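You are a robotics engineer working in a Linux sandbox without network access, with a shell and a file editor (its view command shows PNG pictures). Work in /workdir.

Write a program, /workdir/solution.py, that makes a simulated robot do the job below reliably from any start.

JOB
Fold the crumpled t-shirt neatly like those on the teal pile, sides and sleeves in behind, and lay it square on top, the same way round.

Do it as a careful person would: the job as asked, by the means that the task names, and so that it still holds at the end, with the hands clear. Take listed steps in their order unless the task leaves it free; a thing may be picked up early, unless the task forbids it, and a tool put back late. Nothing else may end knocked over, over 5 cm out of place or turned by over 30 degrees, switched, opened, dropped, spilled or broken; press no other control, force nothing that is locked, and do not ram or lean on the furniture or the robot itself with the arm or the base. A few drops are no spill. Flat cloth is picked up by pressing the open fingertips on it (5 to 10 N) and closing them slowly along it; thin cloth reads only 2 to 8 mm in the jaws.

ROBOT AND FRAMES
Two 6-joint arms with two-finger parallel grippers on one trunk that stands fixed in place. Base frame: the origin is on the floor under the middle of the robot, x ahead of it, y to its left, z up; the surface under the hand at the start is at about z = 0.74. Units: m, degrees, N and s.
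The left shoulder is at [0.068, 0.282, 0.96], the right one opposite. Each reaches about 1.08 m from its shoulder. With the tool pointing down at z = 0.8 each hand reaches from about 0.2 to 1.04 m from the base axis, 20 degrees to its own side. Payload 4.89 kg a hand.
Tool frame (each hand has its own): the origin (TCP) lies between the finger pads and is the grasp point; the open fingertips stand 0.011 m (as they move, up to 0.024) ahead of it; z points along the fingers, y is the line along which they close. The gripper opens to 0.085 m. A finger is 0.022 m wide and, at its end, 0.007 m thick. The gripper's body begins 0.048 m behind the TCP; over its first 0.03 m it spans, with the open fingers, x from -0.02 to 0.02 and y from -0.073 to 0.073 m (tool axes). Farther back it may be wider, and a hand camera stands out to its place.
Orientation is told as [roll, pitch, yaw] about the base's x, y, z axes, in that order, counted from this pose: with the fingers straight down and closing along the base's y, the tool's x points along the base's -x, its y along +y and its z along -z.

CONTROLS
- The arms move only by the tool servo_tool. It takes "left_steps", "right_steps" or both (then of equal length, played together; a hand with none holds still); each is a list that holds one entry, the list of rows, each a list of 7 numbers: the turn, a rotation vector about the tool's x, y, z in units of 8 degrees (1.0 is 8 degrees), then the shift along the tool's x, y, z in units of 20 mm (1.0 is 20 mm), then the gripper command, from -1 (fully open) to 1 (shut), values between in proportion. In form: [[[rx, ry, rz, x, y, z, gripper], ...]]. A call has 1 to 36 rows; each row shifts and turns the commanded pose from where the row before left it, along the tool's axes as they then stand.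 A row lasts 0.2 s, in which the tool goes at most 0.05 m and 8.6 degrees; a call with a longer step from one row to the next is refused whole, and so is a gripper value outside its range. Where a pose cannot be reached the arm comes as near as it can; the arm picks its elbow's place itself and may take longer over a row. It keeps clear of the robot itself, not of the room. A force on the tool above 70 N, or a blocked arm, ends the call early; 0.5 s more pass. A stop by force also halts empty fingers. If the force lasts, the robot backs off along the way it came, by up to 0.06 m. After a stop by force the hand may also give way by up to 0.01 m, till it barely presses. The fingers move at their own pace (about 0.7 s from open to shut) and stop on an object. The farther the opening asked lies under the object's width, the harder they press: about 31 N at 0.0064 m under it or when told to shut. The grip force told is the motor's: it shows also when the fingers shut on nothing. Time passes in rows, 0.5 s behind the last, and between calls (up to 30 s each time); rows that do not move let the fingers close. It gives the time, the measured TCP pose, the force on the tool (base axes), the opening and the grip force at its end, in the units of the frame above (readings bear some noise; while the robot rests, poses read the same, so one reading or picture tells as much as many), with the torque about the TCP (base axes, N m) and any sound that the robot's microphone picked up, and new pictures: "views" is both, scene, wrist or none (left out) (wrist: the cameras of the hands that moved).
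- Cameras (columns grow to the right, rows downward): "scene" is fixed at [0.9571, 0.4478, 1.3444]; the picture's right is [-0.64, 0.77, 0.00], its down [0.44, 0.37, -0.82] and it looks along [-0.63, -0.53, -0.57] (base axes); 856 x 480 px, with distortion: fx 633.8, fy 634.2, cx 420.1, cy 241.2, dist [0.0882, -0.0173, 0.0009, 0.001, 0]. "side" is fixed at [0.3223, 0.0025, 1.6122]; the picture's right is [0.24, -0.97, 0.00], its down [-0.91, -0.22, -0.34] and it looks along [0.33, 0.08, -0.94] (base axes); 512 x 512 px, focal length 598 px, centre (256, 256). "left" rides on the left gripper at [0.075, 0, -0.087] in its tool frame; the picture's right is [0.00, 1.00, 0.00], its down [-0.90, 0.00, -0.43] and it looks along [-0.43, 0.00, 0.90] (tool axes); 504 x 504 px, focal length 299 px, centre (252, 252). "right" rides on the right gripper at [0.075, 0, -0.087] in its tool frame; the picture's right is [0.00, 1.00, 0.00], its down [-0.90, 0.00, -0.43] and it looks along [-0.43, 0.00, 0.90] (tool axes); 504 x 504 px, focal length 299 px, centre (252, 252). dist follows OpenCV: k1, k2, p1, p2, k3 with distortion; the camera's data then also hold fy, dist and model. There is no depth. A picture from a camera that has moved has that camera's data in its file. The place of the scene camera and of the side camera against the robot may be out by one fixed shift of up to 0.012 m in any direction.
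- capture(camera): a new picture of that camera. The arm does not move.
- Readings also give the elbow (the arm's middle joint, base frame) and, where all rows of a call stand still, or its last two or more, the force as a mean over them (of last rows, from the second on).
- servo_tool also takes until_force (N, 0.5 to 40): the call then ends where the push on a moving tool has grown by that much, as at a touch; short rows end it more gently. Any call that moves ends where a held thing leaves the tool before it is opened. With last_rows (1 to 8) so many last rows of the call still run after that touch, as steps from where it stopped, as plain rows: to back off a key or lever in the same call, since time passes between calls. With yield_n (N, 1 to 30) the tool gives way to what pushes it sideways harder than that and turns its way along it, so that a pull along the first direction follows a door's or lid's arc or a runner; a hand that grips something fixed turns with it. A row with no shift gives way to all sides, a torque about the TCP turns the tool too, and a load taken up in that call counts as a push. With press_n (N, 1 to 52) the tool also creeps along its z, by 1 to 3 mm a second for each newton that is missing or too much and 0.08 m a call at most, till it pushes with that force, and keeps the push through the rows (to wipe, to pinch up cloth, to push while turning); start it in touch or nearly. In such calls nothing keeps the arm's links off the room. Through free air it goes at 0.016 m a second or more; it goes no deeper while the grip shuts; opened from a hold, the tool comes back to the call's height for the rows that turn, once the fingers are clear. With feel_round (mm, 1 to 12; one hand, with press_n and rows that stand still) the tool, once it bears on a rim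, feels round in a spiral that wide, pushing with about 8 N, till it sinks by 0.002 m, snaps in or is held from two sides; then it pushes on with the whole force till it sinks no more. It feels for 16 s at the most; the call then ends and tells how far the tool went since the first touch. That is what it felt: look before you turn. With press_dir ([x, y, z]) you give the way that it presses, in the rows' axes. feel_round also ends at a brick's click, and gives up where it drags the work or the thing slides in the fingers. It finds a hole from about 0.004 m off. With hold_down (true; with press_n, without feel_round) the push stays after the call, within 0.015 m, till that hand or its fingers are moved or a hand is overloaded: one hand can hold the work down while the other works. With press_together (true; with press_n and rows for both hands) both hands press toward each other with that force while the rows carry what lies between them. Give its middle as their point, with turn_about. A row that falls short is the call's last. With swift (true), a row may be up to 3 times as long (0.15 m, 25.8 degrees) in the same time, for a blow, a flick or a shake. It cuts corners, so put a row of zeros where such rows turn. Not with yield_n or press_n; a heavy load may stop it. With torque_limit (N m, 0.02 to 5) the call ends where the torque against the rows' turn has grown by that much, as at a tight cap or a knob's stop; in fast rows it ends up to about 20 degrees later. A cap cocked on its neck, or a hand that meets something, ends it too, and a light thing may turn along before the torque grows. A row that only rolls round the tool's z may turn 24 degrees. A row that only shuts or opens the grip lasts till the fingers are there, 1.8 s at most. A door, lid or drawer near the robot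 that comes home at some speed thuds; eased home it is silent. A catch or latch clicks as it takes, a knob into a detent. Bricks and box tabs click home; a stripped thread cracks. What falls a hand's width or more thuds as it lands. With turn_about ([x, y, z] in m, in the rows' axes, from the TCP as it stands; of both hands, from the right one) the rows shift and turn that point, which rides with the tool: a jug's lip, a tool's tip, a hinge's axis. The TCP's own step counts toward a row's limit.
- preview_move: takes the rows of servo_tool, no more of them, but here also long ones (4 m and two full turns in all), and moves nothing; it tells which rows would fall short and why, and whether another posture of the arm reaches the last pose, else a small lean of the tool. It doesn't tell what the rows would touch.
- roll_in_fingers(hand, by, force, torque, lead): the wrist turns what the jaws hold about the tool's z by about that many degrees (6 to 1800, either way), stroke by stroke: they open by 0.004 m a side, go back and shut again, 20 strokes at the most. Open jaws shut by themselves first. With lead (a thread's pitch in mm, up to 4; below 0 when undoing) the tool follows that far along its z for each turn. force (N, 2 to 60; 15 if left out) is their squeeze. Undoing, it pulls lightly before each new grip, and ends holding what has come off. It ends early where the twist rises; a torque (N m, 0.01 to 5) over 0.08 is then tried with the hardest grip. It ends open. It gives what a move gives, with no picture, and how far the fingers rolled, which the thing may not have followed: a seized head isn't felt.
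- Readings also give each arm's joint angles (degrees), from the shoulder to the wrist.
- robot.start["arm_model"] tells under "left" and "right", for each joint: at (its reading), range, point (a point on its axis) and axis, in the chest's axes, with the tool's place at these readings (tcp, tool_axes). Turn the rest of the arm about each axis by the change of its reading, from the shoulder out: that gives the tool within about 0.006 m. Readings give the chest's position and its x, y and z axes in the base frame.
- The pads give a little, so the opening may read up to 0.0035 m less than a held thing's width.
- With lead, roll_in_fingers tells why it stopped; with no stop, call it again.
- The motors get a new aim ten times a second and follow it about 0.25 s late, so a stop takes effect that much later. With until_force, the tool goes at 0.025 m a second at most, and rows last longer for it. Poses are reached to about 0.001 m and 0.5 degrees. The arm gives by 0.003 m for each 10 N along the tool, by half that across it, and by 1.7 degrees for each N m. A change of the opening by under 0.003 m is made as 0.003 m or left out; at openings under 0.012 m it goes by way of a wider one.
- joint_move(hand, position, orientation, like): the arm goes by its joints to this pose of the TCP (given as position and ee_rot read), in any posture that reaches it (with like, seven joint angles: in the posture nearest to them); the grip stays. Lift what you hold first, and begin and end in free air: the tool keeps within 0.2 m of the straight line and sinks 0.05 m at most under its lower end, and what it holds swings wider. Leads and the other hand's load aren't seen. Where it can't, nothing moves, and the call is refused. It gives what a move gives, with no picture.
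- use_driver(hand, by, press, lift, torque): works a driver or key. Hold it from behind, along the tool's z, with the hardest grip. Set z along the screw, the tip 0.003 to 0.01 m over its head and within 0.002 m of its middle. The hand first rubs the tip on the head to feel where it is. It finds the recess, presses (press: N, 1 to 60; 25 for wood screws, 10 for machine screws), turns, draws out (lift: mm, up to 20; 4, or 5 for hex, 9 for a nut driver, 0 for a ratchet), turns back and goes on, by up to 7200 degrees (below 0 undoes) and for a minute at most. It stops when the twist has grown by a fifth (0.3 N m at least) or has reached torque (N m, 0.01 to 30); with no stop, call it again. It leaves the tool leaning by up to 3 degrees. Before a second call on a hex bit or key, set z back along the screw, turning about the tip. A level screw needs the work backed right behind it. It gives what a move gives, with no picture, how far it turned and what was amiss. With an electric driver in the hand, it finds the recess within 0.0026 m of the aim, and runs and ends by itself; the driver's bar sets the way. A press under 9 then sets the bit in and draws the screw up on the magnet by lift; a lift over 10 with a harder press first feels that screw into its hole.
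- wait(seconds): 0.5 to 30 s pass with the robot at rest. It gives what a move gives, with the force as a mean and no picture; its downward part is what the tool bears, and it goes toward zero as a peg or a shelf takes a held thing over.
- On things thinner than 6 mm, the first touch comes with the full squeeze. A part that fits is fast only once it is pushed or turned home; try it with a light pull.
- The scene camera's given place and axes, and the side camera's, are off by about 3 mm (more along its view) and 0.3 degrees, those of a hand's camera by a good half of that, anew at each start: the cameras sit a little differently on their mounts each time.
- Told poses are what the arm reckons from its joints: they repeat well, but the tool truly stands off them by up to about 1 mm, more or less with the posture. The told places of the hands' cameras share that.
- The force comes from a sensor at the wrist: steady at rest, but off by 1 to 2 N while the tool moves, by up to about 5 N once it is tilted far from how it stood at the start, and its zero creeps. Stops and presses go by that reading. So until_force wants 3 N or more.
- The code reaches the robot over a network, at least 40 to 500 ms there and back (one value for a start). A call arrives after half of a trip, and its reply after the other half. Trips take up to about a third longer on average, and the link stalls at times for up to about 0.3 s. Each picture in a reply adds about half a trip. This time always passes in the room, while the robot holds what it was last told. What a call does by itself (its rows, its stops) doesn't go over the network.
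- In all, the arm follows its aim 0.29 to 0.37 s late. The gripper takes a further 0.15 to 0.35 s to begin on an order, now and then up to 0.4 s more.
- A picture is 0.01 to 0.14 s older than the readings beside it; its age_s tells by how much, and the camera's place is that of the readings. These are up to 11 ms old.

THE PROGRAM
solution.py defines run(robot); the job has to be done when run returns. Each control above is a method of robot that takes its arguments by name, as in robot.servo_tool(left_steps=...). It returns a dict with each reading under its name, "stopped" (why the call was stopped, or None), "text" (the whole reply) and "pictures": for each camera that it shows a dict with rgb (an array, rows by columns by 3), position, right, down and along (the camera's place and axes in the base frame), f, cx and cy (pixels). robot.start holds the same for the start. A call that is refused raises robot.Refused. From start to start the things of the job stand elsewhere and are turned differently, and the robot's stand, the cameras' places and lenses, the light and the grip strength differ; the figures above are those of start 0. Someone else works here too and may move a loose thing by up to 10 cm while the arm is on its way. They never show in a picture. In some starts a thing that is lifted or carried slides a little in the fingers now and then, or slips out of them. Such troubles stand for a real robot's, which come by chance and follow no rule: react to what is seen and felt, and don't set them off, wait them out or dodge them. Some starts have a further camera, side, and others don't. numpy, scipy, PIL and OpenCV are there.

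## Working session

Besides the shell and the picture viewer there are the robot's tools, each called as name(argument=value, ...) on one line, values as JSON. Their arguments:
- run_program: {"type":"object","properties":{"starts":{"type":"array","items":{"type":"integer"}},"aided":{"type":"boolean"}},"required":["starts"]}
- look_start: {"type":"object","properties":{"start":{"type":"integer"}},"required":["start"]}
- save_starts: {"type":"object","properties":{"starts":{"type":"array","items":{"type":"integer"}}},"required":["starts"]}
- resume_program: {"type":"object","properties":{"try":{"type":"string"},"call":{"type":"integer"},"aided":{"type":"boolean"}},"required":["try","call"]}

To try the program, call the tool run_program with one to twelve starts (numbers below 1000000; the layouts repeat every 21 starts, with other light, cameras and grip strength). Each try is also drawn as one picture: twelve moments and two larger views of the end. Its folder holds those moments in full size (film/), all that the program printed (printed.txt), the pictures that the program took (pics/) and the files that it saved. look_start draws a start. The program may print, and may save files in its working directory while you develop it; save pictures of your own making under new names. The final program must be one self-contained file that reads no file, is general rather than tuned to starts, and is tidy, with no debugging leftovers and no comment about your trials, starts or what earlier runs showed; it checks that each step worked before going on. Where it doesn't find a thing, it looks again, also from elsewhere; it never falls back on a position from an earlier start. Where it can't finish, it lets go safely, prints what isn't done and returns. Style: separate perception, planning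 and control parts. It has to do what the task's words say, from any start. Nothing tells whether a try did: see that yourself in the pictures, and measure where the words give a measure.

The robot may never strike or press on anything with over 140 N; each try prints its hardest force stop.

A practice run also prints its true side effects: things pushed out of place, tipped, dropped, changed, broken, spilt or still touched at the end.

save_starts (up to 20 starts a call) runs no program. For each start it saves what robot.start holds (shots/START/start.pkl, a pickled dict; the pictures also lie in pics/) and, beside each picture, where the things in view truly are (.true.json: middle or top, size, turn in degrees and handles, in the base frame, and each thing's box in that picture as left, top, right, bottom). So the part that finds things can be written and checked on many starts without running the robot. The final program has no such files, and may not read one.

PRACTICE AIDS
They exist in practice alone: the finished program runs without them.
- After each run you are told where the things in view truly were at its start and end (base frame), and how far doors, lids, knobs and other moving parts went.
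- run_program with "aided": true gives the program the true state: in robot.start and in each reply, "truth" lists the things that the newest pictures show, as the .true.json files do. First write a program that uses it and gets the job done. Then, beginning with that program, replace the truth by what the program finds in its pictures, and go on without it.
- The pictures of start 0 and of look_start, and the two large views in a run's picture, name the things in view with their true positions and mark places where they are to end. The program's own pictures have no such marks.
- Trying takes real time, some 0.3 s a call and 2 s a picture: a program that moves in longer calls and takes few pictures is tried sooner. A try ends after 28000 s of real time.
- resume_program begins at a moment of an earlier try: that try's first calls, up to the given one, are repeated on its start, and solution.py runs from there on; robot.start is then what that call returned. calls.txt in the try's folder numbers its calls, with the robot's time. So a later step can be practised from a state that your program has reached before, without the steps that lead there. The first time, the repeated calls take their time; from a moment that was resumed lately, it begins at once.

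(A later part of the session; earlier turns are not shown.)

```bash
cd /workdir && wc -l src/*.py tools/*.py && cat build.sh && cat src/a_base.py src/b_see.py
```

```text
   140 src/a_base.py
   266 src/b_see.py
   280 src/c_plan.py
   153 src/d_ctl.py
   348 src/e_job.py
    20 src/z_dev.py
    35 tools/chain.py
    19 tools/dry.py
    15 tools/e1.py
     7 tools/e10.py
    19 tools/e11.py
     6 tools/e2.py
    16 tools/e3.py
     9 tools/e4.py
     8 tools/e5.py
    13 tools/e6.py
     7 tools/e7.py
    18 tools/e8.py
    10 tools/e9.py
    17 tools/ends.py
    79 tools/fake.py
    18 tools/geo.py
    15 tools/hang.py
   144 tools/lib0.py
     8 tools/mont.py
    16 tools/orth.py
    24 tools/p1.py
     4 tools/r0.py
    24 tools/r1.py
    20 tools/sheet.py
     3 tools/stackv.py
     5 tools/sub.py
    22 tools/t1.py
    27 tools/t10.py
    20 tools/t11.py
    12 tools/t12.py
    26 tools/t13.py
    17 tools/t14.py
     9 tools/t15.py
     7 tools/t16.py
    29 tools/t2.py
    19 tools/t3.py
    14 tools/t4.py
     4 tools/t5.py
    15 tools/t6.py
    11 tools/t7.py
     8 tools/t8.py
    33 tools/t9.py
    18 tools/x1.py
    17 tools/xs.py
  2074 total
#!/bin/bash
cd /workdir; cat src/a_base.py src/b_see.py src/c_plan.py src/d_ctl.py src/e_job.py "$@" > solution.py; python3 -m py_compile solution.py
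"""Unfold a crumpled t-shirt, fold it like those on the pile and lay it on top.

The shirt is shaken out by hanging it from its corners and laid face up. Its sides are tucked in
behind; it is then lifted across its middle and laid on the pile, so that the hem half goes under.
Before every step the hand cameras look at the shirt, and its state decides which step comes next.
Units are metres and degrees; headings are counted from the base's x towards its y.
"""
from contextlib import suppress
from itertools import cycle

import cv2
import numpy as np
from scipy.spatial.transform import Rotation

HANDS = ("left", "right")
SIDE = {"left": 1, "right": -1}
OTHER = {"left": "right", "right": "left"}
FINGERTIP = 0.025           # ahead of the TCP, with the jaws nearly shut

TABLE_Z = 0.74
PILE_Z = 0.781              # top of the pile
STACK_Z = 0.803             # top of a further shirt on it
PILE_HALF = (0.122, 0.108)  # half length and half width of a folded shirt
PILE_PRINT = (-0.007, 0.004)    # the middle of the zigzag, from the middle of a folded shirt

BODY_HALF = 0.174           # half width of the shirt's body
SLEEVE_HALF = 0.255         # half span of its sleeves
HEM_TO_PRINT = 0.355
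PRINT_TO_COLLAR = 0.112
LENGTH = HEM_TO_PRINT + PRINT_TO_COLLAR
SIDE_FOLD = 0.099           # the side folds, from the shirt's middle line
SIDE_FOLD_AT_HEM = 0.095    # a little less, so that the half that goes under stays hidden
CROSS_FOLD = 0.128          # the cross fold, below the zigzag
SHOULDER = 0.05             # where a side fold is held, above the zigzag

ZIGZAG = [(0, 0.066), (0, 0.036), (-0.018, 0.03), (0.018, 0.0185), (-0.018, 0.007),
          (0.018, -0.004), (-0.018, -0.015), (0.018, -0.026), (0, -0.033), (0, -0.066)]
LETTERING = [(-0.036, 0.067), (-0.036, -0.067), (-0.049, -0.067), (-0.049, 0.067)]


class StepFailed(Exception):
    """A step did not go as planned; the shirt has to be looked at again."""


# ------------------------------------------------------------------------------------------------
# Geometry
# ------------------------------------------------------------------------------------------------

def unit(heading):
    angle = np.radians(heading)
    return np.stack([np.cos(angle), np.sin(angle)], -1)


def heading_of(vector):
    return np.degrees(np.arctan2(vector[..., 1], vector[..., 0]))


def wrapped(angle, period=360):
    return (angle + period / 2) % period - period / 2


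def distance(a, b):
    return np.linalg.norm(np.subtract(a, b), axis=-1)


def box(ahead, left, spacing):
    """A grid of (ahead, left) points that fills a rectangle."""
    steps = [np.linspace(low, high, int(abs(high - low) / spacing) + 2) for low, high in (ahead, left)]
    return np.stack(np.meshgrid(*steps), -1).reshape(-1, 2)


class Frame:
    """A place and a heading on the table. For a shirt, ahead is from the hem to the collar."""

    def __init__(self, origin, heading):
        self.origin = np.asarray(origin, float)
        self.heading = heading
        self.ahead = unit(heading)
        self.left = unit(heading + 90)

    def at(self, ahead, left=0.0):
        return self.origin + ahead * self.ahead + left * self.left

    def moved(self, ahead, left=0.0):
        return Frame(self.at(ahead, left), self.heading)

    def to_table(self, points):
        return self.origin + np.asarray(points) @ np.stack([self.ahead, self.left])

    def to_local(self, points):
        return (points - self.origin) @ np.stack([self.ahead, self.left]).T


def across(right, left):
    """The frame midway between a right and a left point."""
    return Frame((right + left) / 2, heading_of(left - right) - 90)


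def pose(point, z, yaw=0.0, lean=(0.0, 0.0)):
    """A tool pose: x, y, z of the fingertips, yaw, and the fingers' lean (a level vector, in degrees).

    The fingers close across the yaw; the camera is on the side that the yaw points away from.
    """
    point, lean = np.asarray(point, float), np.asarray(lean, float)
    parts = point[..., 0], point[..., 1], z, yaw, lean[..., 0], lean[..., 1]
    return np.stack(np.broadcast_arrays(*parts), -1)


def shifted(start, level=(0.0, 0.0), up=0.0):
    return start + pose(level, up)


DOWNWARD = np.diag([-1.0, 1.0, -1.0])


def tool_axes(poses):
    flat = np.reshape(poses, (-1, 6))
    lean = Rotation.from_rotvec(flat[:, [5, 4, 3]] * [1, -1, 0], degrees=True)
    yaw = Rotation.from_rotvec(flat[:, [5, 4, 3]] * [0, 0, 1], degrees=True)
    return ((lean * yaw).as_matrix() @ DOWNWARD).reshape(*np.shape(poses)[:-1], 3, 3)


def pose_from_axes(tip, axes, near_yaw):
    lean = unit(heading_of(axes[:2, 2])) * np.degrees(np.arccos(np.clip(-axes[2, 2], -1, 1)))
    upright = DOWNWARD @ tool_axes(pose((0, 0), 0, 0, lean)).T @ axes
    yaw = heading_of(-upright[:2, 0])
    return pose(tip[:2], tip[2], near_yaw + wrapped(yaw - near_yaw), lean)


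def pose_from_reading(position, roll_pitch_yaw, near_yaw):
    axes = Rotation.from_euler("xyz", roll_pitch_yaw, degrees=True).as_matrix() @ DOWNWARD
    return pose_from_axes(position + FINGERTIP * axes[:, 2], axes, near_yaw)


def carried(grip, start, goal, z, lean=0.0):
    """A pose taken along from one frame to another, at a new height and leant ahead."""
    turn = goal.heading - start.heading
    axes = tool_axes(pose((0, 0), 0, turn, lean * goal.ahead)) @ DOWNWARD @ tool_axes(grip)
    return pose_from_axes((*goal.to_table(start.to_local(grip[:2])), z), axes, grip[3] + turn)

# ------------------------------------------------------------------------------------------------
# Perception
# ------------------------------------------------------------------------------------------------

CELL = 0.002
GRID_XS = np.arange(0.1, 1.4, CELL)
GRID_YS = np.arange(-0.8, 1.1, CELL)
GRID = np.stack(np.meshgrid(GRID_XS, GRID_YS, indexing="ij"), -1).astype(np.float32)
FINGERTIP_ROW = 283         # a hand camera sees its own fingers below this row
PRINT_SCORE = 0.75          # least correlation that counts as the whole print


def disc(radius):
    size = 2 * round(radius / CELL) + 1
    return cv2.getStructuringElement(cv2.MORPH_ELLIPSE, (size, size))


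def morphed(mask, operation, radius):
    return cv2.morphologyEx(mask.astype(np.uint8), operation, disc(radius)) > 0


def blobs(mask):
    """The connected parts of a mask, as an image of labels and the area of each label."""
    _, labels, stats, _ = cv2.connectedComponentsWithStats(mask.astype(np.uint8), connectivity=4)
    areas = stats[:, cv2.CC_STAT_AREA] * CELL ** 2
    areas[0] = 0
    return labels, areas


def sample(mask, points):
    index = np.rint((points - GRID[0, 0]) / CELL).astype(int)
    index = np.clip(index, 0, np.subtract(mask.shape, 1))
    return mask[index[..., 0], index[..., 1]]


class TopView:
    """A hand camera's picture as a map of one level plane, with the cloth and its print marked."""

    def __init__(self, picture, height, jaws_open=True):
        self.eye = np.asarray(picture["position"])
        self.height = height
        rays = np.dstack([GRID, np.full(GRID.shape[:2], height)]) - self.eye
        depth = np.maximum(rays @ picture["along"], 1e-3)
        column = picture["cx"] + picture["f"] * (rays @ picture["right"]) / depth
        row = picture["cy"] + picture["f"] * (rays @ picture["down"]) / depth
        rows, columns = picture["rgb"].shape[:2]
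        between_fingers = jaws_open & (abs(column - columns / 2) < 80) & (row < 430)
        self.seen = ((column > 1) & (column < columns - 2) & (row > 1)
                     & ((row < FINGERTIP_ROW) | between_fingers))

        smooth = cv2.GaussianBlur(picture["rgb"].astype(np.float32), (0, 0), 0.8)
        mapped = cv2.remap(smooth, column.astype(np.float32), row.astype(np.float32), cv2.INTER_LINEAR)
        red, green, blue = np.moveaxis(mapped + 1, -1, 0)
        redness = 2 * red / (green + blue)
        self.blueness = blue / green
        self.lit = self.seen & (green > 25)
        teal = (redness + 0.8 * np.maximum(0, self.blueness - 1) < 0.68) & (self.blueness > 0.5) & (green > 8)
        teal = morphed(self.seen & teal, cv2.MORPH_OPEN, CELL)
        labels, areas = blobs(self.seen & ~teal)
        self.cloth = self.seen & (areas[labels] < 0.007)
        inner = morphed(self.cloth, cv2.MORPH_ERODE, 0.006)
        self.ink = (np.clip((redness - 0.58) / 0.35, 0, 1) * inner).astype(np.float32)

    def pile_shadow(self, pile):
        """The cells that the pile covers or hides."""
        corners = pile.to_table(box(*[(-half - 0.012, half + 0.012) for half in PILE_HALF], 1.0))
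        scales = [(self.eye[2] - self.height) / (self.eye[2] - z) for z in (TABLE_Z, PILE_Z)]
        points = np.vstack([self.eye[:2] + scale * (corners - self.eye[:2]) for scale in scales])
        hull = cv2.convexHull(np.rint((points - GRID[0, 0]) / CELL)[:, ::-1].astype(np.int32))
        return cv2.fillConvexPoly(np.zeros(GRID.shape[:2], np.uint8), hull, 1) > 0

    def differs_from(self, other, point, radius):
        """Whether the cloth round a point lies otherwise than in another view."""
        region = self.lit & other.lit & (distance(GRID, point) < radius)
        change = morphed((self.cloth != other.cloth) & region, cv2.MORPH_OPEN, 0.007)
        return change.sum() * CELL ** 2 > 0.0004


def print_template(heading, half=42):
    frame = Frame((0, 0), heading)
    image = np.zeros((2 * half + 1, 2 * half + 1), np.uint8)
    zigzag, lettering = (np.rint(16 * (frame.to_table(shape)[:, ::-1] / CELL + half)).astype(np.int32)
                         for shape in (ZIGZAG, LETTERING))
    cv2.polylines(image, [zigzag], False, 255, 2, cv2.LINE_AA, 4)
    cv2.fillConvexPoly(image, lettering, 200, cv2.LINE_AA, 4)
    return cv2.GaussianBlur(image.astype(np.float32), (0, 0), 1.2)


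def find_print(view, region):
    """The frame of the print (at the middle of the zigzag) within a region of a view, or None."""
    ink = view.ink * region
    cells = np.argwhere(ink > 0.5)
    if len(cells) * CELL ** 2 < 0.0006:
        return None
    low, high = cells.min(0), cells.max(0) + 1
    border = 60
    patch = np.pad(ink[low[0]:high[0], low[1]:high[1]], border)
    patch = cv2.GaussianBlur(patch, (0, 0), 1.2) + np.indices(patch.shape).sum(0) % 2 * np.float32(0.05)

    def match(heading):
        template = print_template(heading)
        scores = cv2.matchTemplate(patch.astype(np.float32), template, cv2.TM_CCOEFF_NORMED)
        _, score, _, (column, row) = cv2.minMaxLoc(scores)
        cell = low - border + (row, column) + len(template) // 2
        return score, heading, *(GRID[0, 0] + cell * CELL)

    coarse = max(map(match, np.arange(-180.0, 180, 5)))[1]
    score, heading, x, y = max(map(match, coarse + np.arange(-4, 4.1, 0.5)))
    return Frame((x, y), heading) if score > PRINT_SCORE else None


def find_pile(picture, near=None, jaws_open=True):
    """The frame of the pile's top, or None. It is a print with a folded shirt's outline round it."""
    view = TopView(picture, PILE_Z - 0.002, jaws_open)
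    region = view.seen if near is None else distance(GRID, near.origin) < 0.2
    length, width = PILE_HALF
    inside = box((0.03 - length, length - 0.035), (0.025 - width, width - 0.025), 0.01)
    beyond = box((-length - 0.045, -length - 0.03), (-width, width), 0.01)
    for _ in range(2):
        mark = find_print(view, region)
        if mark is None:
            break
        pile = mark.moved(-PILE_PRINT[0], -PILE_PRINT[1])
        filled = sample(view.cloth | ~view.seen, pile.to_table(inside)).mean()
        if filled > 0.97 and sample(view.cloth, pile.to_table(beyond)).mean() < 0.6:
            return pile
        region = region & (distance(GRID, mark.origin) > 0.09)
    return None


def stack_fault(picture, pile):
    """What is wrong with a shirt that has been laid on the pile, or None."""
    view = TopView(picture, STACK_Z)
    labels, _ = blobs(morphed(view.cloth, cv2.MORPH_OPEN, CELL))
    mask = view.cloth & (labels == sample(labels, pile.origin))
    mark = find_print(view, mask)
    if mark is None or abs(wrapped(mark.heading - pile.heading)) > 7:
        return "its print does not lie straight on top"
    local = pile.to_local(GRID[mask])
    low, high = local.min(0), local.max(0)
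    if abs(high - low - np.multiply(2, PILE_HALF)).max() > 0.021:
        return "its size is not the pile's"
    if max(abs(high - PILE_HALF).max(), abs(low + PILE_HALF).max()) > 0.02:
        return "its edges are not over the pile's"
    if (abs(pile.to_local(mark.origin) - (low + high) / 2 - PILE_PRINT) > (0.028, 0.014)).any():
        return "its collar is not in the middle"
    for axis, way in ((0, -1), (1, -1), (1, 1)):
        edge = [np.max(way * local[abs(local[:, 1 - axis] - along) < 0.005, axis], initial=0.0)
                for along in np.arange(low[1 - axis], high[1 - axis], 0.01)]
        if max(edge) - np.median(edge) > 0.014:
            return "something sticks out"
    return None


def find_table(picture, inside):
    """The near, far and left bounds of the table, traced from a point on it."""
    view = TopView(picture, TABLE_Z)
    bare = view.seen & ~morphed(view.cloth, cv2.MORPH_DILATE, 0.012)
    tint = np.median(view.blueness[bare & (distance(GRID, inside) < 0.2)])
    off_table = bare & (view.blueness < 0.86 * tint)

    def bound(axis, way, half_band):
        band = abs(GRID[..., 1 - axis] - inside[1 - axis]) < half_band
        seen, off = ((mask & band).sum(1 - axis) for mask in (view.seen, off_table))
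        coordinates = (GRID_XS, GRID_YS)[axis]
        ends = coordinates[(way * (coordinates - inside[axis]) > 0) & (off >= 0.6 * seen)]
        return way * np.min(way * ends, initial=np.max(way * coordinates))

    return bound(0, -1, 0.25), bound(0, 1, 0.25), bound(1, 1, 0.1)


class Shirt:
    """The loose shirt as one picture shows it."""

    def __init__(self, picture, pile, table_edge=0.0):
        self.view = TopView(picture, TABLE_Z + 0.005)
        loose = morphed(self.view.cloth & ~self.view.pile_shadow(pile), cv2.MORPH_OPEN, 0.004)
        labels, areas = blobs(loose)
        self.area = areas.max()
        self.found = self.area > 0.002
        if not self.found:
            return
        self.mask = labels == areas.argmax()
        self.points = GRID[self.mask].astype(float)
        self.middle = self.points.mean(0)
        self.whole = not (morphed(self.mask, cv2.MORPH_DILATE, 0.006) & ~self.view.seen).any()
        self.mark = find_print(self.view, self.mask)
        self.outline = Outline(self, table_edge) if self.mark else None

    def cover(self, frame, ahead, left):
        """The share of a rectangle that the shirt covers."""
        return sample(self.mask, frame.to_table(box(ahead, left, 0.004))).mean()

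    def tip(self, scores):
        """The corner with the highest score, heading into the cloth."""
        corner = self.points[np.argmax(scores)]
        inward = self.points[distance(self.points, corner) < 0.045].mean(0) - corner
        return Frame(corner, heading_of(inward))

    def near_corners(self, heading):
        """The right and the left corner of the end that lies away from a heading."""
        return [self.points[np.argmax(self.points @ unit(heading + side * 140))] for side in (-1, 1)]

    def hem(self, heading, width=2 * BODY_HALF, tolerance=0.035):
        """The frame of a straight, square-cornered end of about this width, or None."""
        right, left = self.near_corners(heading)
        right, left = self.near_corners(across(right, left).heading)
        frame, half = across(right, left), distance(right, left) / 2
        if abs(2 * half - width) > tolerance:
            return None
        filled = self.cover(frame, (0.012, 0.05), (0.025 - half, half - 0.025))
        beyond = self.cover(frame, (-0.04, -0.018), (-half, half))
        beside = max(self.cover(frame, (0, 0.05), (side * (half + 0.025), side * (half + 0.04)))
                     for side in (-1, 1))
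        return frame if filled > 0.9 and beyond < 0.1 and beside < 0.2 else None


class Outline:
    """The outline of a shirt that lies face up, measured from its print. Its hem may hang off the table."""

    def __init__(self, shirt, table_edge):
        self.mark = shirt.mark.moved(0, -PILE_PRINT[1])
        self.local = self.mark.to_local(shirt.points[shirt.points[:, 0] > table_edge - 0.005])
        self.collar = self.local[abs(self.local[:, 1]) < 0.08, 0].max()
        ends = [self.hem_at(left) for left in (-0.07, 0.0, 0.07)]
        self.length = -np.median(ends)
        self.overhangs = self.mark.at(-self.length)[0] < table_edge + 0.005
        self.aheads = np.arange(min(max(ends) + (0.04 if self.overhangs else 0.015), 0.0), SHOULDER, 0.01)
        bands = [self.local[abs(self.local[:, 0] - ahead) < 0.005, 1] for ahead in self.aheads]
        self.widths = {hand: np.array([np.max(SIDE[hand] * band, initial=0.0) for band in bands])
                       for hand in HANDS}
        narrowest = min(widths.min() for widths in self.widths.values())
        self.spread_out = (abs(self.collar - PRINT_TO_COLLAR) < 0.02 and self.length > 0.15
                           and (self.overhangs or np.ptp(ends) < 0.035) and narrowest > 0.06)
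        self.full_length = self.overhangs or abs(self.length - HEM_TO_PRINT) < 0.025

    def hem_at(self, left):
        """How far ahead of the print the cloth begins, on a line at this distance to the left."""
        return np.min(self.local[abs(self.local[:, 1] - left) < 0.012, 0], initial=0.0)

    def edge(self, side):
        """The straight line that fits a side's edge: its distance from the middle line, by how far ahead."""
        return np.poly1d(np.polyfit(self.aheads, self.widths[side], 1))

    def hem_width(self, side):
        """How far from the middle line a side's edge lies at the hem."""
        return self.widths[side][:4].mean()

    def is_open(self, side):
        """Whether a side reaches out far enough to be tucked in."""
        return self.widths[side].min() > SIDE_FOLD + 0.015

    def is_tucked(self, side):
        """Whether a side ends in a straight fold at the right place, with nothing sticking out."""
        edge = self.edge(side)
        outermost = np.max(SIDE[side] * self.local[:, 1] - edge(self.local[:, 0]))
        return (abs(edge(0) - SIDE_FOLD) < 0.015 and abs(edge(-self.length) - SIDE_FOLD_AT_HEM) < 0.03
                and outermost < 0.014)

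    def cross_fold(self):
        """The frame on the middle line of a tucked shirt where it is to be folded across."""
        middle = (self.edge("left") - self.edge("right")) / 2
        heading = self.mark.heading + np.degrees(np.arctan(middle.deriv()(0)))
        return Frame(self.mark.at(-CROSS_FOLD, middle(-CROSS_FOLD)), heading)
```

```bash
cd /workdir && cat src/c_plan.py src/d_ctl.py
```

```text
# ------------------------------------------------------------------------------------------------
# Planning
# ------------------------------------------------------------------------------------------------

ARM_BASE = (0.06, 0.42, 0.96)   # of the left arm; the right one is its mirror image
UPPER_ARM, FOREARM = 0.425, 0.392
UPPER_ARM_ASIDE = 0.138
WRIST_ASIDE = 0.127
WRIST_LINK = 0.1
WRIST_BEHIND_TIP = 0.267
CAMERA = (0.075, 0.0, -0.112)   # from the fingertips, in the tool's axes
CAMERA_TILT = 25.5
CAMERA_CORNER = (0.1, 0.0, -0.09)
SPARE = 0.012                   # kept in hand at every limit of an arm

HANDY = (0.64, 0.08)            # where both hands work most easily
AIR_LEANS = np.array([(outward, inward) for inward in (0, 12, 24, 36) for outward in range(-42, 73, 6)])
LEAN_COSTS = ((AIR_LEANS / (60, 40)) ** 2).sum(1)
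PINCH_LEANS = np.array([0, 8, -8, 16, -16, 24, -24, 30, -30, 38, -38, 45, -45])


class Posture:
    """An arm with its elbow up and its tool at some poses."""

    def __init__(self, hand, poses):
        axes = tool_axes(poses)
        self.base = np.multiply(ARM_BASE, (1, SIDE[hand], 1))
        self.tip = poses[..., :3]
        self.camera = self.tip + axes @ CAMERA_CORNER
        self.linkage = [self.tip + axes @ (0, side * 0.042, -0.075) for side in (-1, 1)]
        self.wrist = self.tip - WRIST_BEHIND_TIP * axes[..., 2]
        self.radius = distance(self.wrist[..., :2], self.base[:2])
        swing = np.degrees(np.arcsin(np.minimum(1, WRIST_ASIDE / self.radius)))
        self.plane = heading_of(self.wrist - self.base) + SIDE[hand] * swing
        self.outward, self.inward = (np.insert(unit(self.plane - SIDE[hand] * turn), 2, 0, -1)
                                     for turn in (0, 90))
        link = -SIDE[hand] * np.cross(axes[..., 2], self.inward)
        self.knuckle = self.wrist - WRIST_LINK * link / np.linalg.norm(link, axis=-1, keepdims=True)
        self.forearm_end = self.knuckle - WRIST_ASIDE * self.inward
        self.stretch = distance(self.forearm_end, self.base)

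    def balls(self):
        """The centres and radii of balls that together hold the arm."""
        cosine = (UPPER_ARM ** 2 + self.stretch ** 2 - FOREARM ** 2) / (2 * UPPER_ARM * self.stretch)
        rise = np.arcsin((self.forearm_end[..., 2] - self.base[2]) / self.stretch)
        slope = (rise + np.arccos(np.clip(cosine, -1, 1)))[..., None]
        elbow = self.base + UPPER_ARM * (np.cos(slope) * self.outward + np.sin(slope) * (0, 0, 1))
        aside = UPPER_ARM_ASIDE * self.inward
        links = [(self.base + aside, elbow + aside, dict.fromkeys((0.3, 0.48, 0.66, 0.84), 0.055)),
                 (elbow + aside, elbow, dict.fromkeys((-0.3, 0.3, 0.9), 0.069)),
                 (elbow, self.forearm_end, dict.fromkeys((0.25, 0.45, 0.65, 0.85), 0.05)),
                 (self.forearm_end, self.knuckle, {-0.1: 0.06, 0.4: 0.06, 0.85: 0.06}),
                 (self.knuckle, self.wrist, {-0.28: 0.042, 0.5: 0.042}),
                 (self.wrist, self.tip, dict.fromkeys((-0.1, 0.15, 0.35, 0.55, 0.93), 0.044)),
                 (*self.linkage, {0.0: 0.038, 1.0: 0.038}),
                 (self.tip, self.camera, {1.0: 0.03})]
        balls = [(start + share * (end - start), radius)
                 for start, end, radii in links for share, radius in radii.items()]
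        return np.stack([centre for centre, _ in balls], -2), np.array([radius for _, radius in balls])

    def clearance(self, other):
        (mine, radii), (theirs, _) = self.balls(), other.balls()
        squares = ((mine ** 2).sum(-1)[..., :, None] + (theirs ** 2).sum(-1)[..., None, :]
                   - 2 * mine @ np.swapaxes(theirs, -1, -2))
        return (np.sqrt(np.maximum(squares, 0)) - radii - radii[:, None]).min((-1, -2))


class Room:
    """The table's bounds and the pile: where cloth may lie and where the hands can go."""

    def __init__(self, near=0.1, far=np.inf, left=np.inf, pile=None):
        self.near, self.far, self.left, self.pile = near, far, left, pile

    def slack(self, hand, poses, other=None):
        """How far poses lie within reach and clear of the robot, the room and the other hand's poses."""
        arm = Posture(hand, poses)
        margins = [UPPER_ARM + FOREARM - arm.stretch,
                   arm.radius - 0.265,
                   arm.wrist[..., 0] - 0.14,
                   (165 - abs(poses[..., 3] - arm.plane)) / 500,
                   arm.camera[..., 2] - TABLE_Z - 0.012,
                   self.far - 0.07 - np.maximum(arm.tip[..., 0], arm.camera[..., 0] - 0.04),
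                   self.left - np.maximum(arm.tip[..., 1] + 0.1, arm.wrist[..., 1] + 0.19)]
        if self.pile is not None:
            margins.append(np.maximum(arm.camera[..., 2] - PILE_Z - 0.005, self.from_pile(arm.camera[..., :2]) - 0.025))
        if other is not None:
            margins.append(arm.clearance(Posture(OTHER[hand], other)) - 0.005)
        return np.min(margins, axis=0)

    def from_pile(self, points):
        """How far points lie outside the pile's outline."""
        return np.max(abs(self.pile.to_local(points)) - PILE_HALF, -1)

    def over_pile(self, poses):
        """Poses raised where the fingers would touch the pile."""
        if self.pile is None:
            return poses
        floor = PILE_Z + 0.012 - 3 * np.maximum(0, self.from_pile(poses[..., :2]) - 0.025)
        return shifted(poses, up=np.maximum(0, floor - poses[..., 2]))

    def penalty(self, hand, options, other):
        other = None if other is None else other[..., None, :]
        return 1000 * np.maximum(0, SPARE - self.slack(hand, options, other))

    def easiest(self, hand, options, costs, other=None):
        """Of the poses along the last but one axis, the cheapest that is in reach, and its cost."""
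        costs = costs + self.penalty(hand, options, other)
        best = costs.argmin(-1)[..., None, None]
        return np.take_along_axis(options, best, -2)[..., 0, :], costs.min(-1)

    @staticmethod
    def leaning(hand, poses):
        """Each pose with each of AIR_LEANS: the fingers point from the arm's base and to the other arm."""
        outward = heading_of(poses[..., :2] - np.multiply(ARM_BASE[:2], (1, SIDE[hand])))
        ways = np.stack([unit(outward), unit(outward - SIDE[hand] * 90)], -2)
        return poses[..., None, :] + pose((0, 0), 0, 0, AIR_LEANS @ ways)

    def in_air(self, hand, poses, other=None):
        """Poses leant as little as brings them within reach, and their costs."""
        return self.easiest(hand, self.leaning(hand, poses), LEAN_COSTS, other)

    def along(self, hand, path, other=None):
        """A path leant as little and as evenly as keeps it within reach. Its first pose stays."""
        options = self.leaning(hand, path)
        costs = LEAN_COSTS + self.penalty(hand, options, other)
        costs[-1] *= 20
        change = (distance(AIR_LEANS[:, None], AIR_LEANS) / 40) ** 2
        totals = [np.where(LEAN_COSTS == 0, 0, np.inf)]
        for cost in costs[1:]:
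            totals.append(cost + (totals[-1] + change).min(1))
        chosen = [totals[-1].argmin()]
        for total in totals[-2::-1]:
            chosen.append((total + change[chosen[-1]]).argmin())
        return options[np.arange(len(path)), chosen[::-1]]

    @staticmethod
    def pinches(point, yaw, top=TABLE_Z):
        """The poses with both fingertips on the cloth at a point, closing about across the yaw, and their costs.

        The tool leans only about its closing line. If the camera would come too low, it is turned round.
        """
        leans = np.tile(np.concatenate([PINCH_LEANS, [38, 45, 38, 45]]), 3)
        turns = np.tile(np.concatenate([0 * PINCH_LEANS, [180, 180, -180, -180]]), 3)
        skews = np.repeat([0, 25, -25], len(leans) // 3)
        yaws = np.asarray(yaw, float)[..., None] + skews
        heights = top + 0.003 + 0.011 * abs(np.sin(np.radians(leans)))
        options = pose(np.asarray(point)[..., None, :], heights, yaws + turns, leans[:, None] * unit(yaws))
        return options, (leans / 30) ** 2 + abs(turns) / 180 + abs(skews) / 12

    def pinching(self, hand, point, yaw, other=None, top=TABLE_Z):
        """The easiest pose for a pinch, and its cost."""
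        return self.easiest(hand, *self.pinches(point, yaw, top), other)

    def pinching_pair(self, targets):
        """The easiest poses for pinching at a frame with each hand."""
        lefts, left_costs = self.pinches(targets["left"].origin, targets["left"].heading)
        rights, right_costs = self.pinches(targets["right"].origin, targets["right"].heading)
        rights, costs = self.easiest("right", np.tile(rights, (len(lefts), 1, 1)), right_costs, lefts)
        best = np.argmin(costs + left_costs + self.penalty("left", lefts, None))
        return {"left": lefts[best], "right": rights[best]}

    def viewpoint(self, hand, target, height, other=None):
        """A pose from which the hand's camera has a target in the clear part of its picture."""
        xs = np.arange(min(target[0], self.far - 0.2) + 0.07, 0.3, -0.02)
        y = SIDE[hand] * np.clip(SIDE[hand] * target[1], -0.05, 0.5)
        y = min(y, self.left - 0.22)
        above = height - CAMERA[2] - TABLE_Z
        ahead = np.degrees(np.arctan2(target[0] - xs + CAMERA[0], above)) - CAMERA_TILT + 15
        aside = 0.7 * np.degrees(np.arctan2(target[1] - y, above))
        options = pose(np.stack(np.broadcast_arrays(xs, y), -1), height, 0,
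                       np.stack(np.broadcast_arrays(ahead, aside), -1))
        return self.easiest(hand, options, 0.01 * np.arange(len(xs)), other)[0]

    def crowding(self, points, drawn_back):
        """How far cloth at these points would stick out over the table's edges or on to the pile."""
        xs, ys = points[..., 0], points[..., 1]
        overlaps = [0.015 - self.from_pile(points), 0.003 - self.from_pile(points - drawn_back),
                    self.near - xs, xs - self.far + 0.03, ys - self.left + 0.03]
        return np.maximum(0, np.max(overlaps, axis=0).max(-1))

    def place(self, headings, footprint, moments, preferred=0.0, draw=0.0):
        """The frame in which cloth fits on the table and the hands reach what they have to, and its cost.

        footprint: (ahead, left) points of the cloth. moments: a weight and, for each hand that takes
        part, (ahead, left, z, yaw); z is None for a pinch. draw: how far the cloth is later drawn back.
        """
        xs = max(self.near, 0.36) + np.arange(0.01, 0.3, 0.01)
        ys = max(self.pile.origin[1], -0.3) + np.arange(0.1, 0.56, 0.01)
        x, y, heading = (values.ravel() for values in np.meshgrid(xs, ys, headings))
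        origins, axes = np.stack([x, y], -1), np.stack([unit(heading), unit(heading + 90)], 1)
        cloth = origins[:, None] + footprint @ axes
        costs = 1000 * self.crowding(cloth, draw * axes[:, :1]) + ((heading - preferred) / 25) ** 2
        costs += 8 * distance(cloth.mean(1), HANDY) ** 2
        for count, (weight, places) in zip(np.geomspace(1200, 30, len(moments)), moments):
            keep = np.argsort(costs)[:int(count)]
            origins, axes, heading, costs = (values[keep] for values in (origins, axes, heading, costs))
            other = None
            for hand, (ahead, left, z, yaw) in places.items():
                points = origins + (ahead, left) @ axes
                other, cost = (self.pinching(hand, points, heading + yaw, other) if z is None
                               else self.in_air(hand, pose(points, z, heading + yaw), other))
                costs += weight * cost
        best = costs.argmin()
        return Frame(origins[best], float(heading[best])), costs[best]

    def run_ahead(self, frame, half_span, z, longest):
        """How far ahead in a frame both hands get, at this height and spacing."""
        aheads = np.arange(longest, 0.1, -0.01)
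        costs = sum(self.in_air(hand, pose(frame.at(aheads[:, None], SIDE[hand] * half_span), z,
                                           frame.heading))[1] for hand in HANDS)
        return aheads[np.argmin(np.maximum(costs, 3.5))]


HEM_INSET = 0.013           # a hem corner is held this far inside the hem
CORNER_HALF = BODY_HALF - 0.02
HEM_HOLD = 0.022            # where a side fold is held, above the hem
SIDE_HOLD = {"right": 0.091, "left": 0.104}     # where a side is held so that it folds at SIDE_FOLD
SHOULDER_HOLD = HEM_TO_PRINT + SHOULDER
LAYING_START = (0.275, 0.2)     # where the shoulder and the hem of a shirt hung by its right side come down
STACK_HALF = 0.06           # half the spacing of the hands on the cross fold
LONGEST_DRAW = 0.2
HANG_Z = TABLE_Z + LENGTH - 0.01    # the collar of a shirt held by the hem just touches the table


def shirt_footprint(right, left, sleeve_right, sleeve_left, sleeves_from=0.27):
    return np.vstack([box((0, LENGTH - 0.03), (-right, left), 0.06),
                      box((sleeves_from, 0.39), (-sleeve_right, sleeve_left), 0.06)])


def abreast(ahead, half_span, z=None):
    return {hand: (ahead, SIDE[hand] * half_span, z, 0) for hand in HANDS}


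def in_line(lefts, z=None):
    shoulder, hem = np.broadcast_to(lefts, 2)
    return {"left": (SHOULDER_HOLD, shoulder, z, 0), "right": (HEM_HOLD, hem, z, 0)}


def plan_trail(room):
    """Where the shirt is drawn out by one corner; its far end lies at the frame's origin."""
    held = (0.52, 0, 0.77, 0)
    moments = [(1, {"left": held, "right": (0.06, -0.08, None, 30)}),
               (0.5, {"left": held, "right": (0.0, 0.03, 0.85, 0)}),
               (1, {"left": (-0.03, 0, 1.33, 0)})]
    return room.place(np.arange(10, 81, 10), box((-0.02, 0.5), (-0.13, 0.11), 0.06), moments, preferred=40)[0]


def plan_spread(room):
    """The frame of the hem for spreading the shirt out."""
    footprint = shirt_footprint(BODY_HALF + 0.01, BODY_HALF + 0.01, SLEEVE_HALF - 0.01, SLEEVE_HALF, 0.2)
    moments = [(1, abreast(0.0, CORNER_HALF)), (1, abreast(0.06, CORNER_HALF)), (1, in_line(-SIDE_FOLD)),
               (1, abreast(0.22, 0.24, 0.77)), (0.5, abreast(0.3, 0.14, HANG_Z)),
               (0.02, abreast(LENGTH + 0.02, 0.14, HANG_Z))]
    return room.place(np.arange(-20, 21, 5), footprint - (0.01, 0), moments)[0]


def plan_folding(room, preferred):
    """The frame of the hem for the shirt with its right side tucked in."""
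    footprint = shirt_footprint(SIDE_FOLD + 0.015, BODY_HALF - 0.03, SIDE_FOLD + 0.015, BODY_HALF + 0.03)
    plans = []
    for draw in (0.0, 0.09, 0.18):
        middle = HEM_TO_PRINT - CROSS_FOLD - draw
        moments = [(2, {hand: (middle, 0.015 + SIDE[hand] * STACK_HALF, None, -SIDE[hand] * 90) for hand in HANDS}),
                   (1, in_line(SIDE_FOLD + 0.01)), (1, in_line(-SIDE_FOLD - 0.01, 0.76)),
                   (1, in_line(LAYING_START, 1.1)), (0.5, in_line(-0.07, 0.91))]
        hem, cost = room.place(np.arange(15, 51, 5), footprint - (0.005, 0), moments, preferred, draw)
        plans.append((cost + 4 * draw, draw, hem))
    return min(plans)[-1]


def cross_fold_holds(fold):
    return {hand: Frame(fold.at(0, SIDE[hand] * STACK_HALF), fold.heading - SIDE[hand] * 90) for hand in HANDS}


def plan_drawing(room, fold):
    """How far the shirt has to be drawn back till the right hand reaches its cross fold nearly upright."""
    ways = np.arange(0, LONGEST_DRAW, 0.01)
    holds = fold.at(-ways[:, None], -STACK_HALF)
    costs = room.pinching("right", holds, np.full(len(ways), fold.heading + 90))[1]
    return ways[np.argmin(np.maximum(costs, 0.1))]
# ------------------------------------------------------------------------------------------------
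# Control
# ------------------------------------------------------------------------------------------------

JAWS_OPEN = 0.085
PINCH_GAP = 0.04
PINCH_PRESS = 6             # N
STRETCH_FORCE = 3           # N
MAX_ROWS = 36
ROW_TURN = 7.5              # degrees in a row
FAST, STEADY, SLOW = 0.048, 0.036, 0.022    # metres in a row
PARKED = {hand: pose((0.48, SIDE[hand] * 0.36), 1.1) for hand in HANDS}


class Arms:
    """Moves the two hands together along paths of poses, and pinches and releases cloth."""

    def __init__(self, robot, room):
        self.robot, self.room = robot, room
        self.reply = robot.start
        self.yaw = {hand: self.reply[f"{hand}_ee_rot"][2] for hand in HANDS}
        self.gap = {hand: 0.0 if self.reply[f"{hand}_finger_gap"] < 0.012 else JAWS_OPEN for hand in HANDS}

    def at(self, hand):
        return pose_from_reading(self.reply[f"{hand}_position"], self.reply[f"{hand}_ee_rot"], self.yaw[hand])

    def picture(self, hand):
        return self.reply["pictures"][hand]

    def spacing(self):
        return distance(*(self.at(hand)[:3] for hand in HANDS))

    def servo(self, poses, gaps, **options):
        """One call of the servo: for each hand a pose and a jaw gap for every row."""
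        steps = {}
        for hand, path in poses.items():
            path = np.vstack([self.at(hand), path])
            axes = tool_axes(path)
            back = axes[:-1].transpose(0, 2, 1)
            turns = Rotation.from_matrix(back @ axes[1:]).as_rotvec(degrees=True)
            shifts = np.einsum("nij,nj->ni", back, np.diff(path[:, :3] - FINGERTIP * axes[..., 2], axis=0))
            grips = 1 - 2 * np.broadcast_to(gaps[hand], len(turns)) / JAWS_OPEN
            steps[f"{hand}_steps"] = [np.column_stack([turns / 8, shifts / 0.02, grips]).tolist()]
        try:
            self.reply = self.robot.servo_tool(**steps, **options)
        except self.robot.Refused as refusal:
            raise StepFailed(f"a move was refused: {refusal}") from refusal
        for hand, path in poses.items():
            self.yaw[hand], self.gap[hand] = path[-1][3], np.ravel(gaps[hand])[-1]

    def rows(self, paths, speed, exact):
        """Poses for each row through the waypoints, which the hands pass at the same moments."""
        waypoints = np.stack([np.vstack([self.at(hand), path]) for hand, path in paths.items()], 1)
        counts = (distance(waypoints[1:, :, :3], waypoints[:-1, :, :3]).max(1) / 0.04).astype(int) + 1
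        legs = [np.linspace(start, goal, count + 1)[1:] for start, goal, count in zip(waypoints, waypoints[1:], counts)]
        knots = dict(zip(paths, np.swapaxes(np.concatenate([waypoints[:1], *legs]), 0, 1)))
        if not exact:
            wanted = {hand: np.vstack([path[0], self.room.over_pile(path[1:])]) for hand, path in knots.items()}
            for hand in sorted(wanted, reverse=True) * len(wanted):
                knots[hand] = self.room.along(hand, wanted[hand], knots.get(OTHER[hand], self.at(OTHER[hand])))

        knots = np.stack(list(knots.values()), 1)
        turn = distance(knots[1:, :, 3:], knots[:-1, :, 3:])
        travel = distance(knots[1:, :, :3], knots[:-1, :, :3]) + FINGERTIP * np.radians(turn)
        effort = np.cumsum([0, *np.maximum(travel / speed, turn / ROW_TURN).max(1) + 1e-6])
        stops = effort[np.cumsum([0, *counts])]
        moments = np.concatenate([np.linspace(start, goal, int(goal - start) + 2)[1:]
                                  for start, goal in zip(stops, stops[1:])])
        rows = np.apply_along_axis(lambda values: np.interp(moments, effort, values), 0, knots)
        return dict(zip(paths, np.swapaxes(rows, 0, 1)))

    def move(self, paths, speed=FAST, gap=None, look=False, exact=False):
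        """Go through waypoints. A repeated waypoint is a pause of one row.

        Unless the move is exact, the tools lean as their reach demands and rise over the pile.
        """
        rows = self.rows(paths, speed, exact)
        gaps = {hand: self.gap[hand] if gap is None else gap for hand in rows}
        if look:
            rows = {hand: np.vstack([path, path[-1]]) for hand, path in rows.items()}
        total = len(next(iter(rows.values())))
        for first in range(0, total, MAX_ROWS):
            part = {hand: path[first:first + MAX_ROWS] for hand, path in rows.items()}
            self.servo(part, gaps, **({"views": "wrist"} if look and first + MAX_ROWS >= total else {}))
            self.check_holds()
            if self.reply["stopped"]:
                raise StepFailed(self.reply["stopped"])
            for hand, path in part.items():
                if distance(self.at(hand)[:3], path[-1, :3]) > 0.02:
                    raise StepFailed(f"the {hand} hand fell short")

    def holds(self, hand, thickness=0.001):
        return self.gap[hand] == 0 and self.reply[f"{hand}_finger_gap"] > thickness

    def check_holds(self):
        empty = [hand for hand in HANDS if self.gap[hand] == 0 and not self.holds(hand)]
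        self.gap.update(dict.fromkeys(empty, PINCH_GAP))
        if empty:
            raise StepFailed(f"the {empty[0]} hand holds no cloth")

    def press(self, gaps, hands, force):
        """Press the fingertips down on the cloth while the jaws go through these gaps."""
        here = {hand: self.at(hand) for hand in hands}
        down = -np.mean([tool_axes(here[hand])[2] for hand in hands], axis=0)
        self.servo({hand: [here[hand]] * len(gaps) for hand in hands}, dict.fromkeys(hands, gaps),
                   press_n=force, press_dir=(down / np.linalg.norm(down)).tolist())

    def pinch(self, grips, gap):
        """From above the poses, set the open fingertips on the cloth and close them along it."""
        self.move({hand: [shifted(grip, up=0.012), grip] for hand, grip in grips.items()}, gap=gap, exact=True)
        self.press(gap * np.array([1, 1, 0.75, 0.5, 0.25, 0]), list(grips), PINCH_PRESS)
        self.check_holds()

    def unpinch(self, hands, gap):
        """Open the jaws along the table, which smooths the pinched ridge out again, and rise."""
        self.press(gap * np.array([0, 0, 0.3, 0.6, 0.8, 1]), hands, PINCH_PRESS / 2)
        self.move({hand: shifted(self.at(hand), up=0.08) for hand in hands})

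    def release(self, hands, gap=0.035, sweep=(0.0, 0.0)):
        """Open the jaws, stroke the ridge over by a level sweep, and rise."""
        paths = {}
        for hand in hands:
            here = self.at(hand)
            paths[hand] = [here] * 4 + [shifted(here, sweep, 0.006), shifted(here, sweep, 0.07)]
        self.move(paths, gap=gap)

    def stretch(self, limit):
        """Draw one hand away from the other till the cloth between them is taut; gives their spacing."""
        travel = np.arange(0.005, max(limit - self.spacing(), 0.006), 0.005)[:MAX_ROWS]
        paths = {hand: shifted(self.at(hand), travel[:, None] * unit(heading_of(self.at(hand) - self.at(other))))
                 for hand, other in OTHER.items()}
        hand = max(("right", "left"),
                   key=lambda hand: min(0.02, self.room.slack(hand, paths[hand], self.at(OTHER[hand])).min()))
        self.servo({hand: paths[hand]}, {hand: 0.0}, until_force=STRETCH_FORCE)
        self.check_holds()
        return self.spacing()

    def let_go(self):
        """Lower what is still held, open both hands, lift them clear and park them."""
        here = {hand: self.at(hand) for hand in HANDS}
        low = {hand: pose(at[:2], min(at[2], PILE_Z + 0.03), at[3]) if self.holds(hand) else at
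               for hand, at in here.items()}
        with suppress(StepFailed):
            self.move(low)
        here = {hand: self.at(hand) for hand in HANDS}
        with suppress(StepFailed):
            self.move({hand: [at] * 5 + [shifted(at, up=max(0.0, 0.9 - at[2]))] for hand, at in here.items()},
                      gap=PINCH_GAP)
        for hand in ("left", "right", "left"):
            with suppress(StepFailed):
                self.move({hand: PARKED[hand]}, gap=PINCH_GAP)
```

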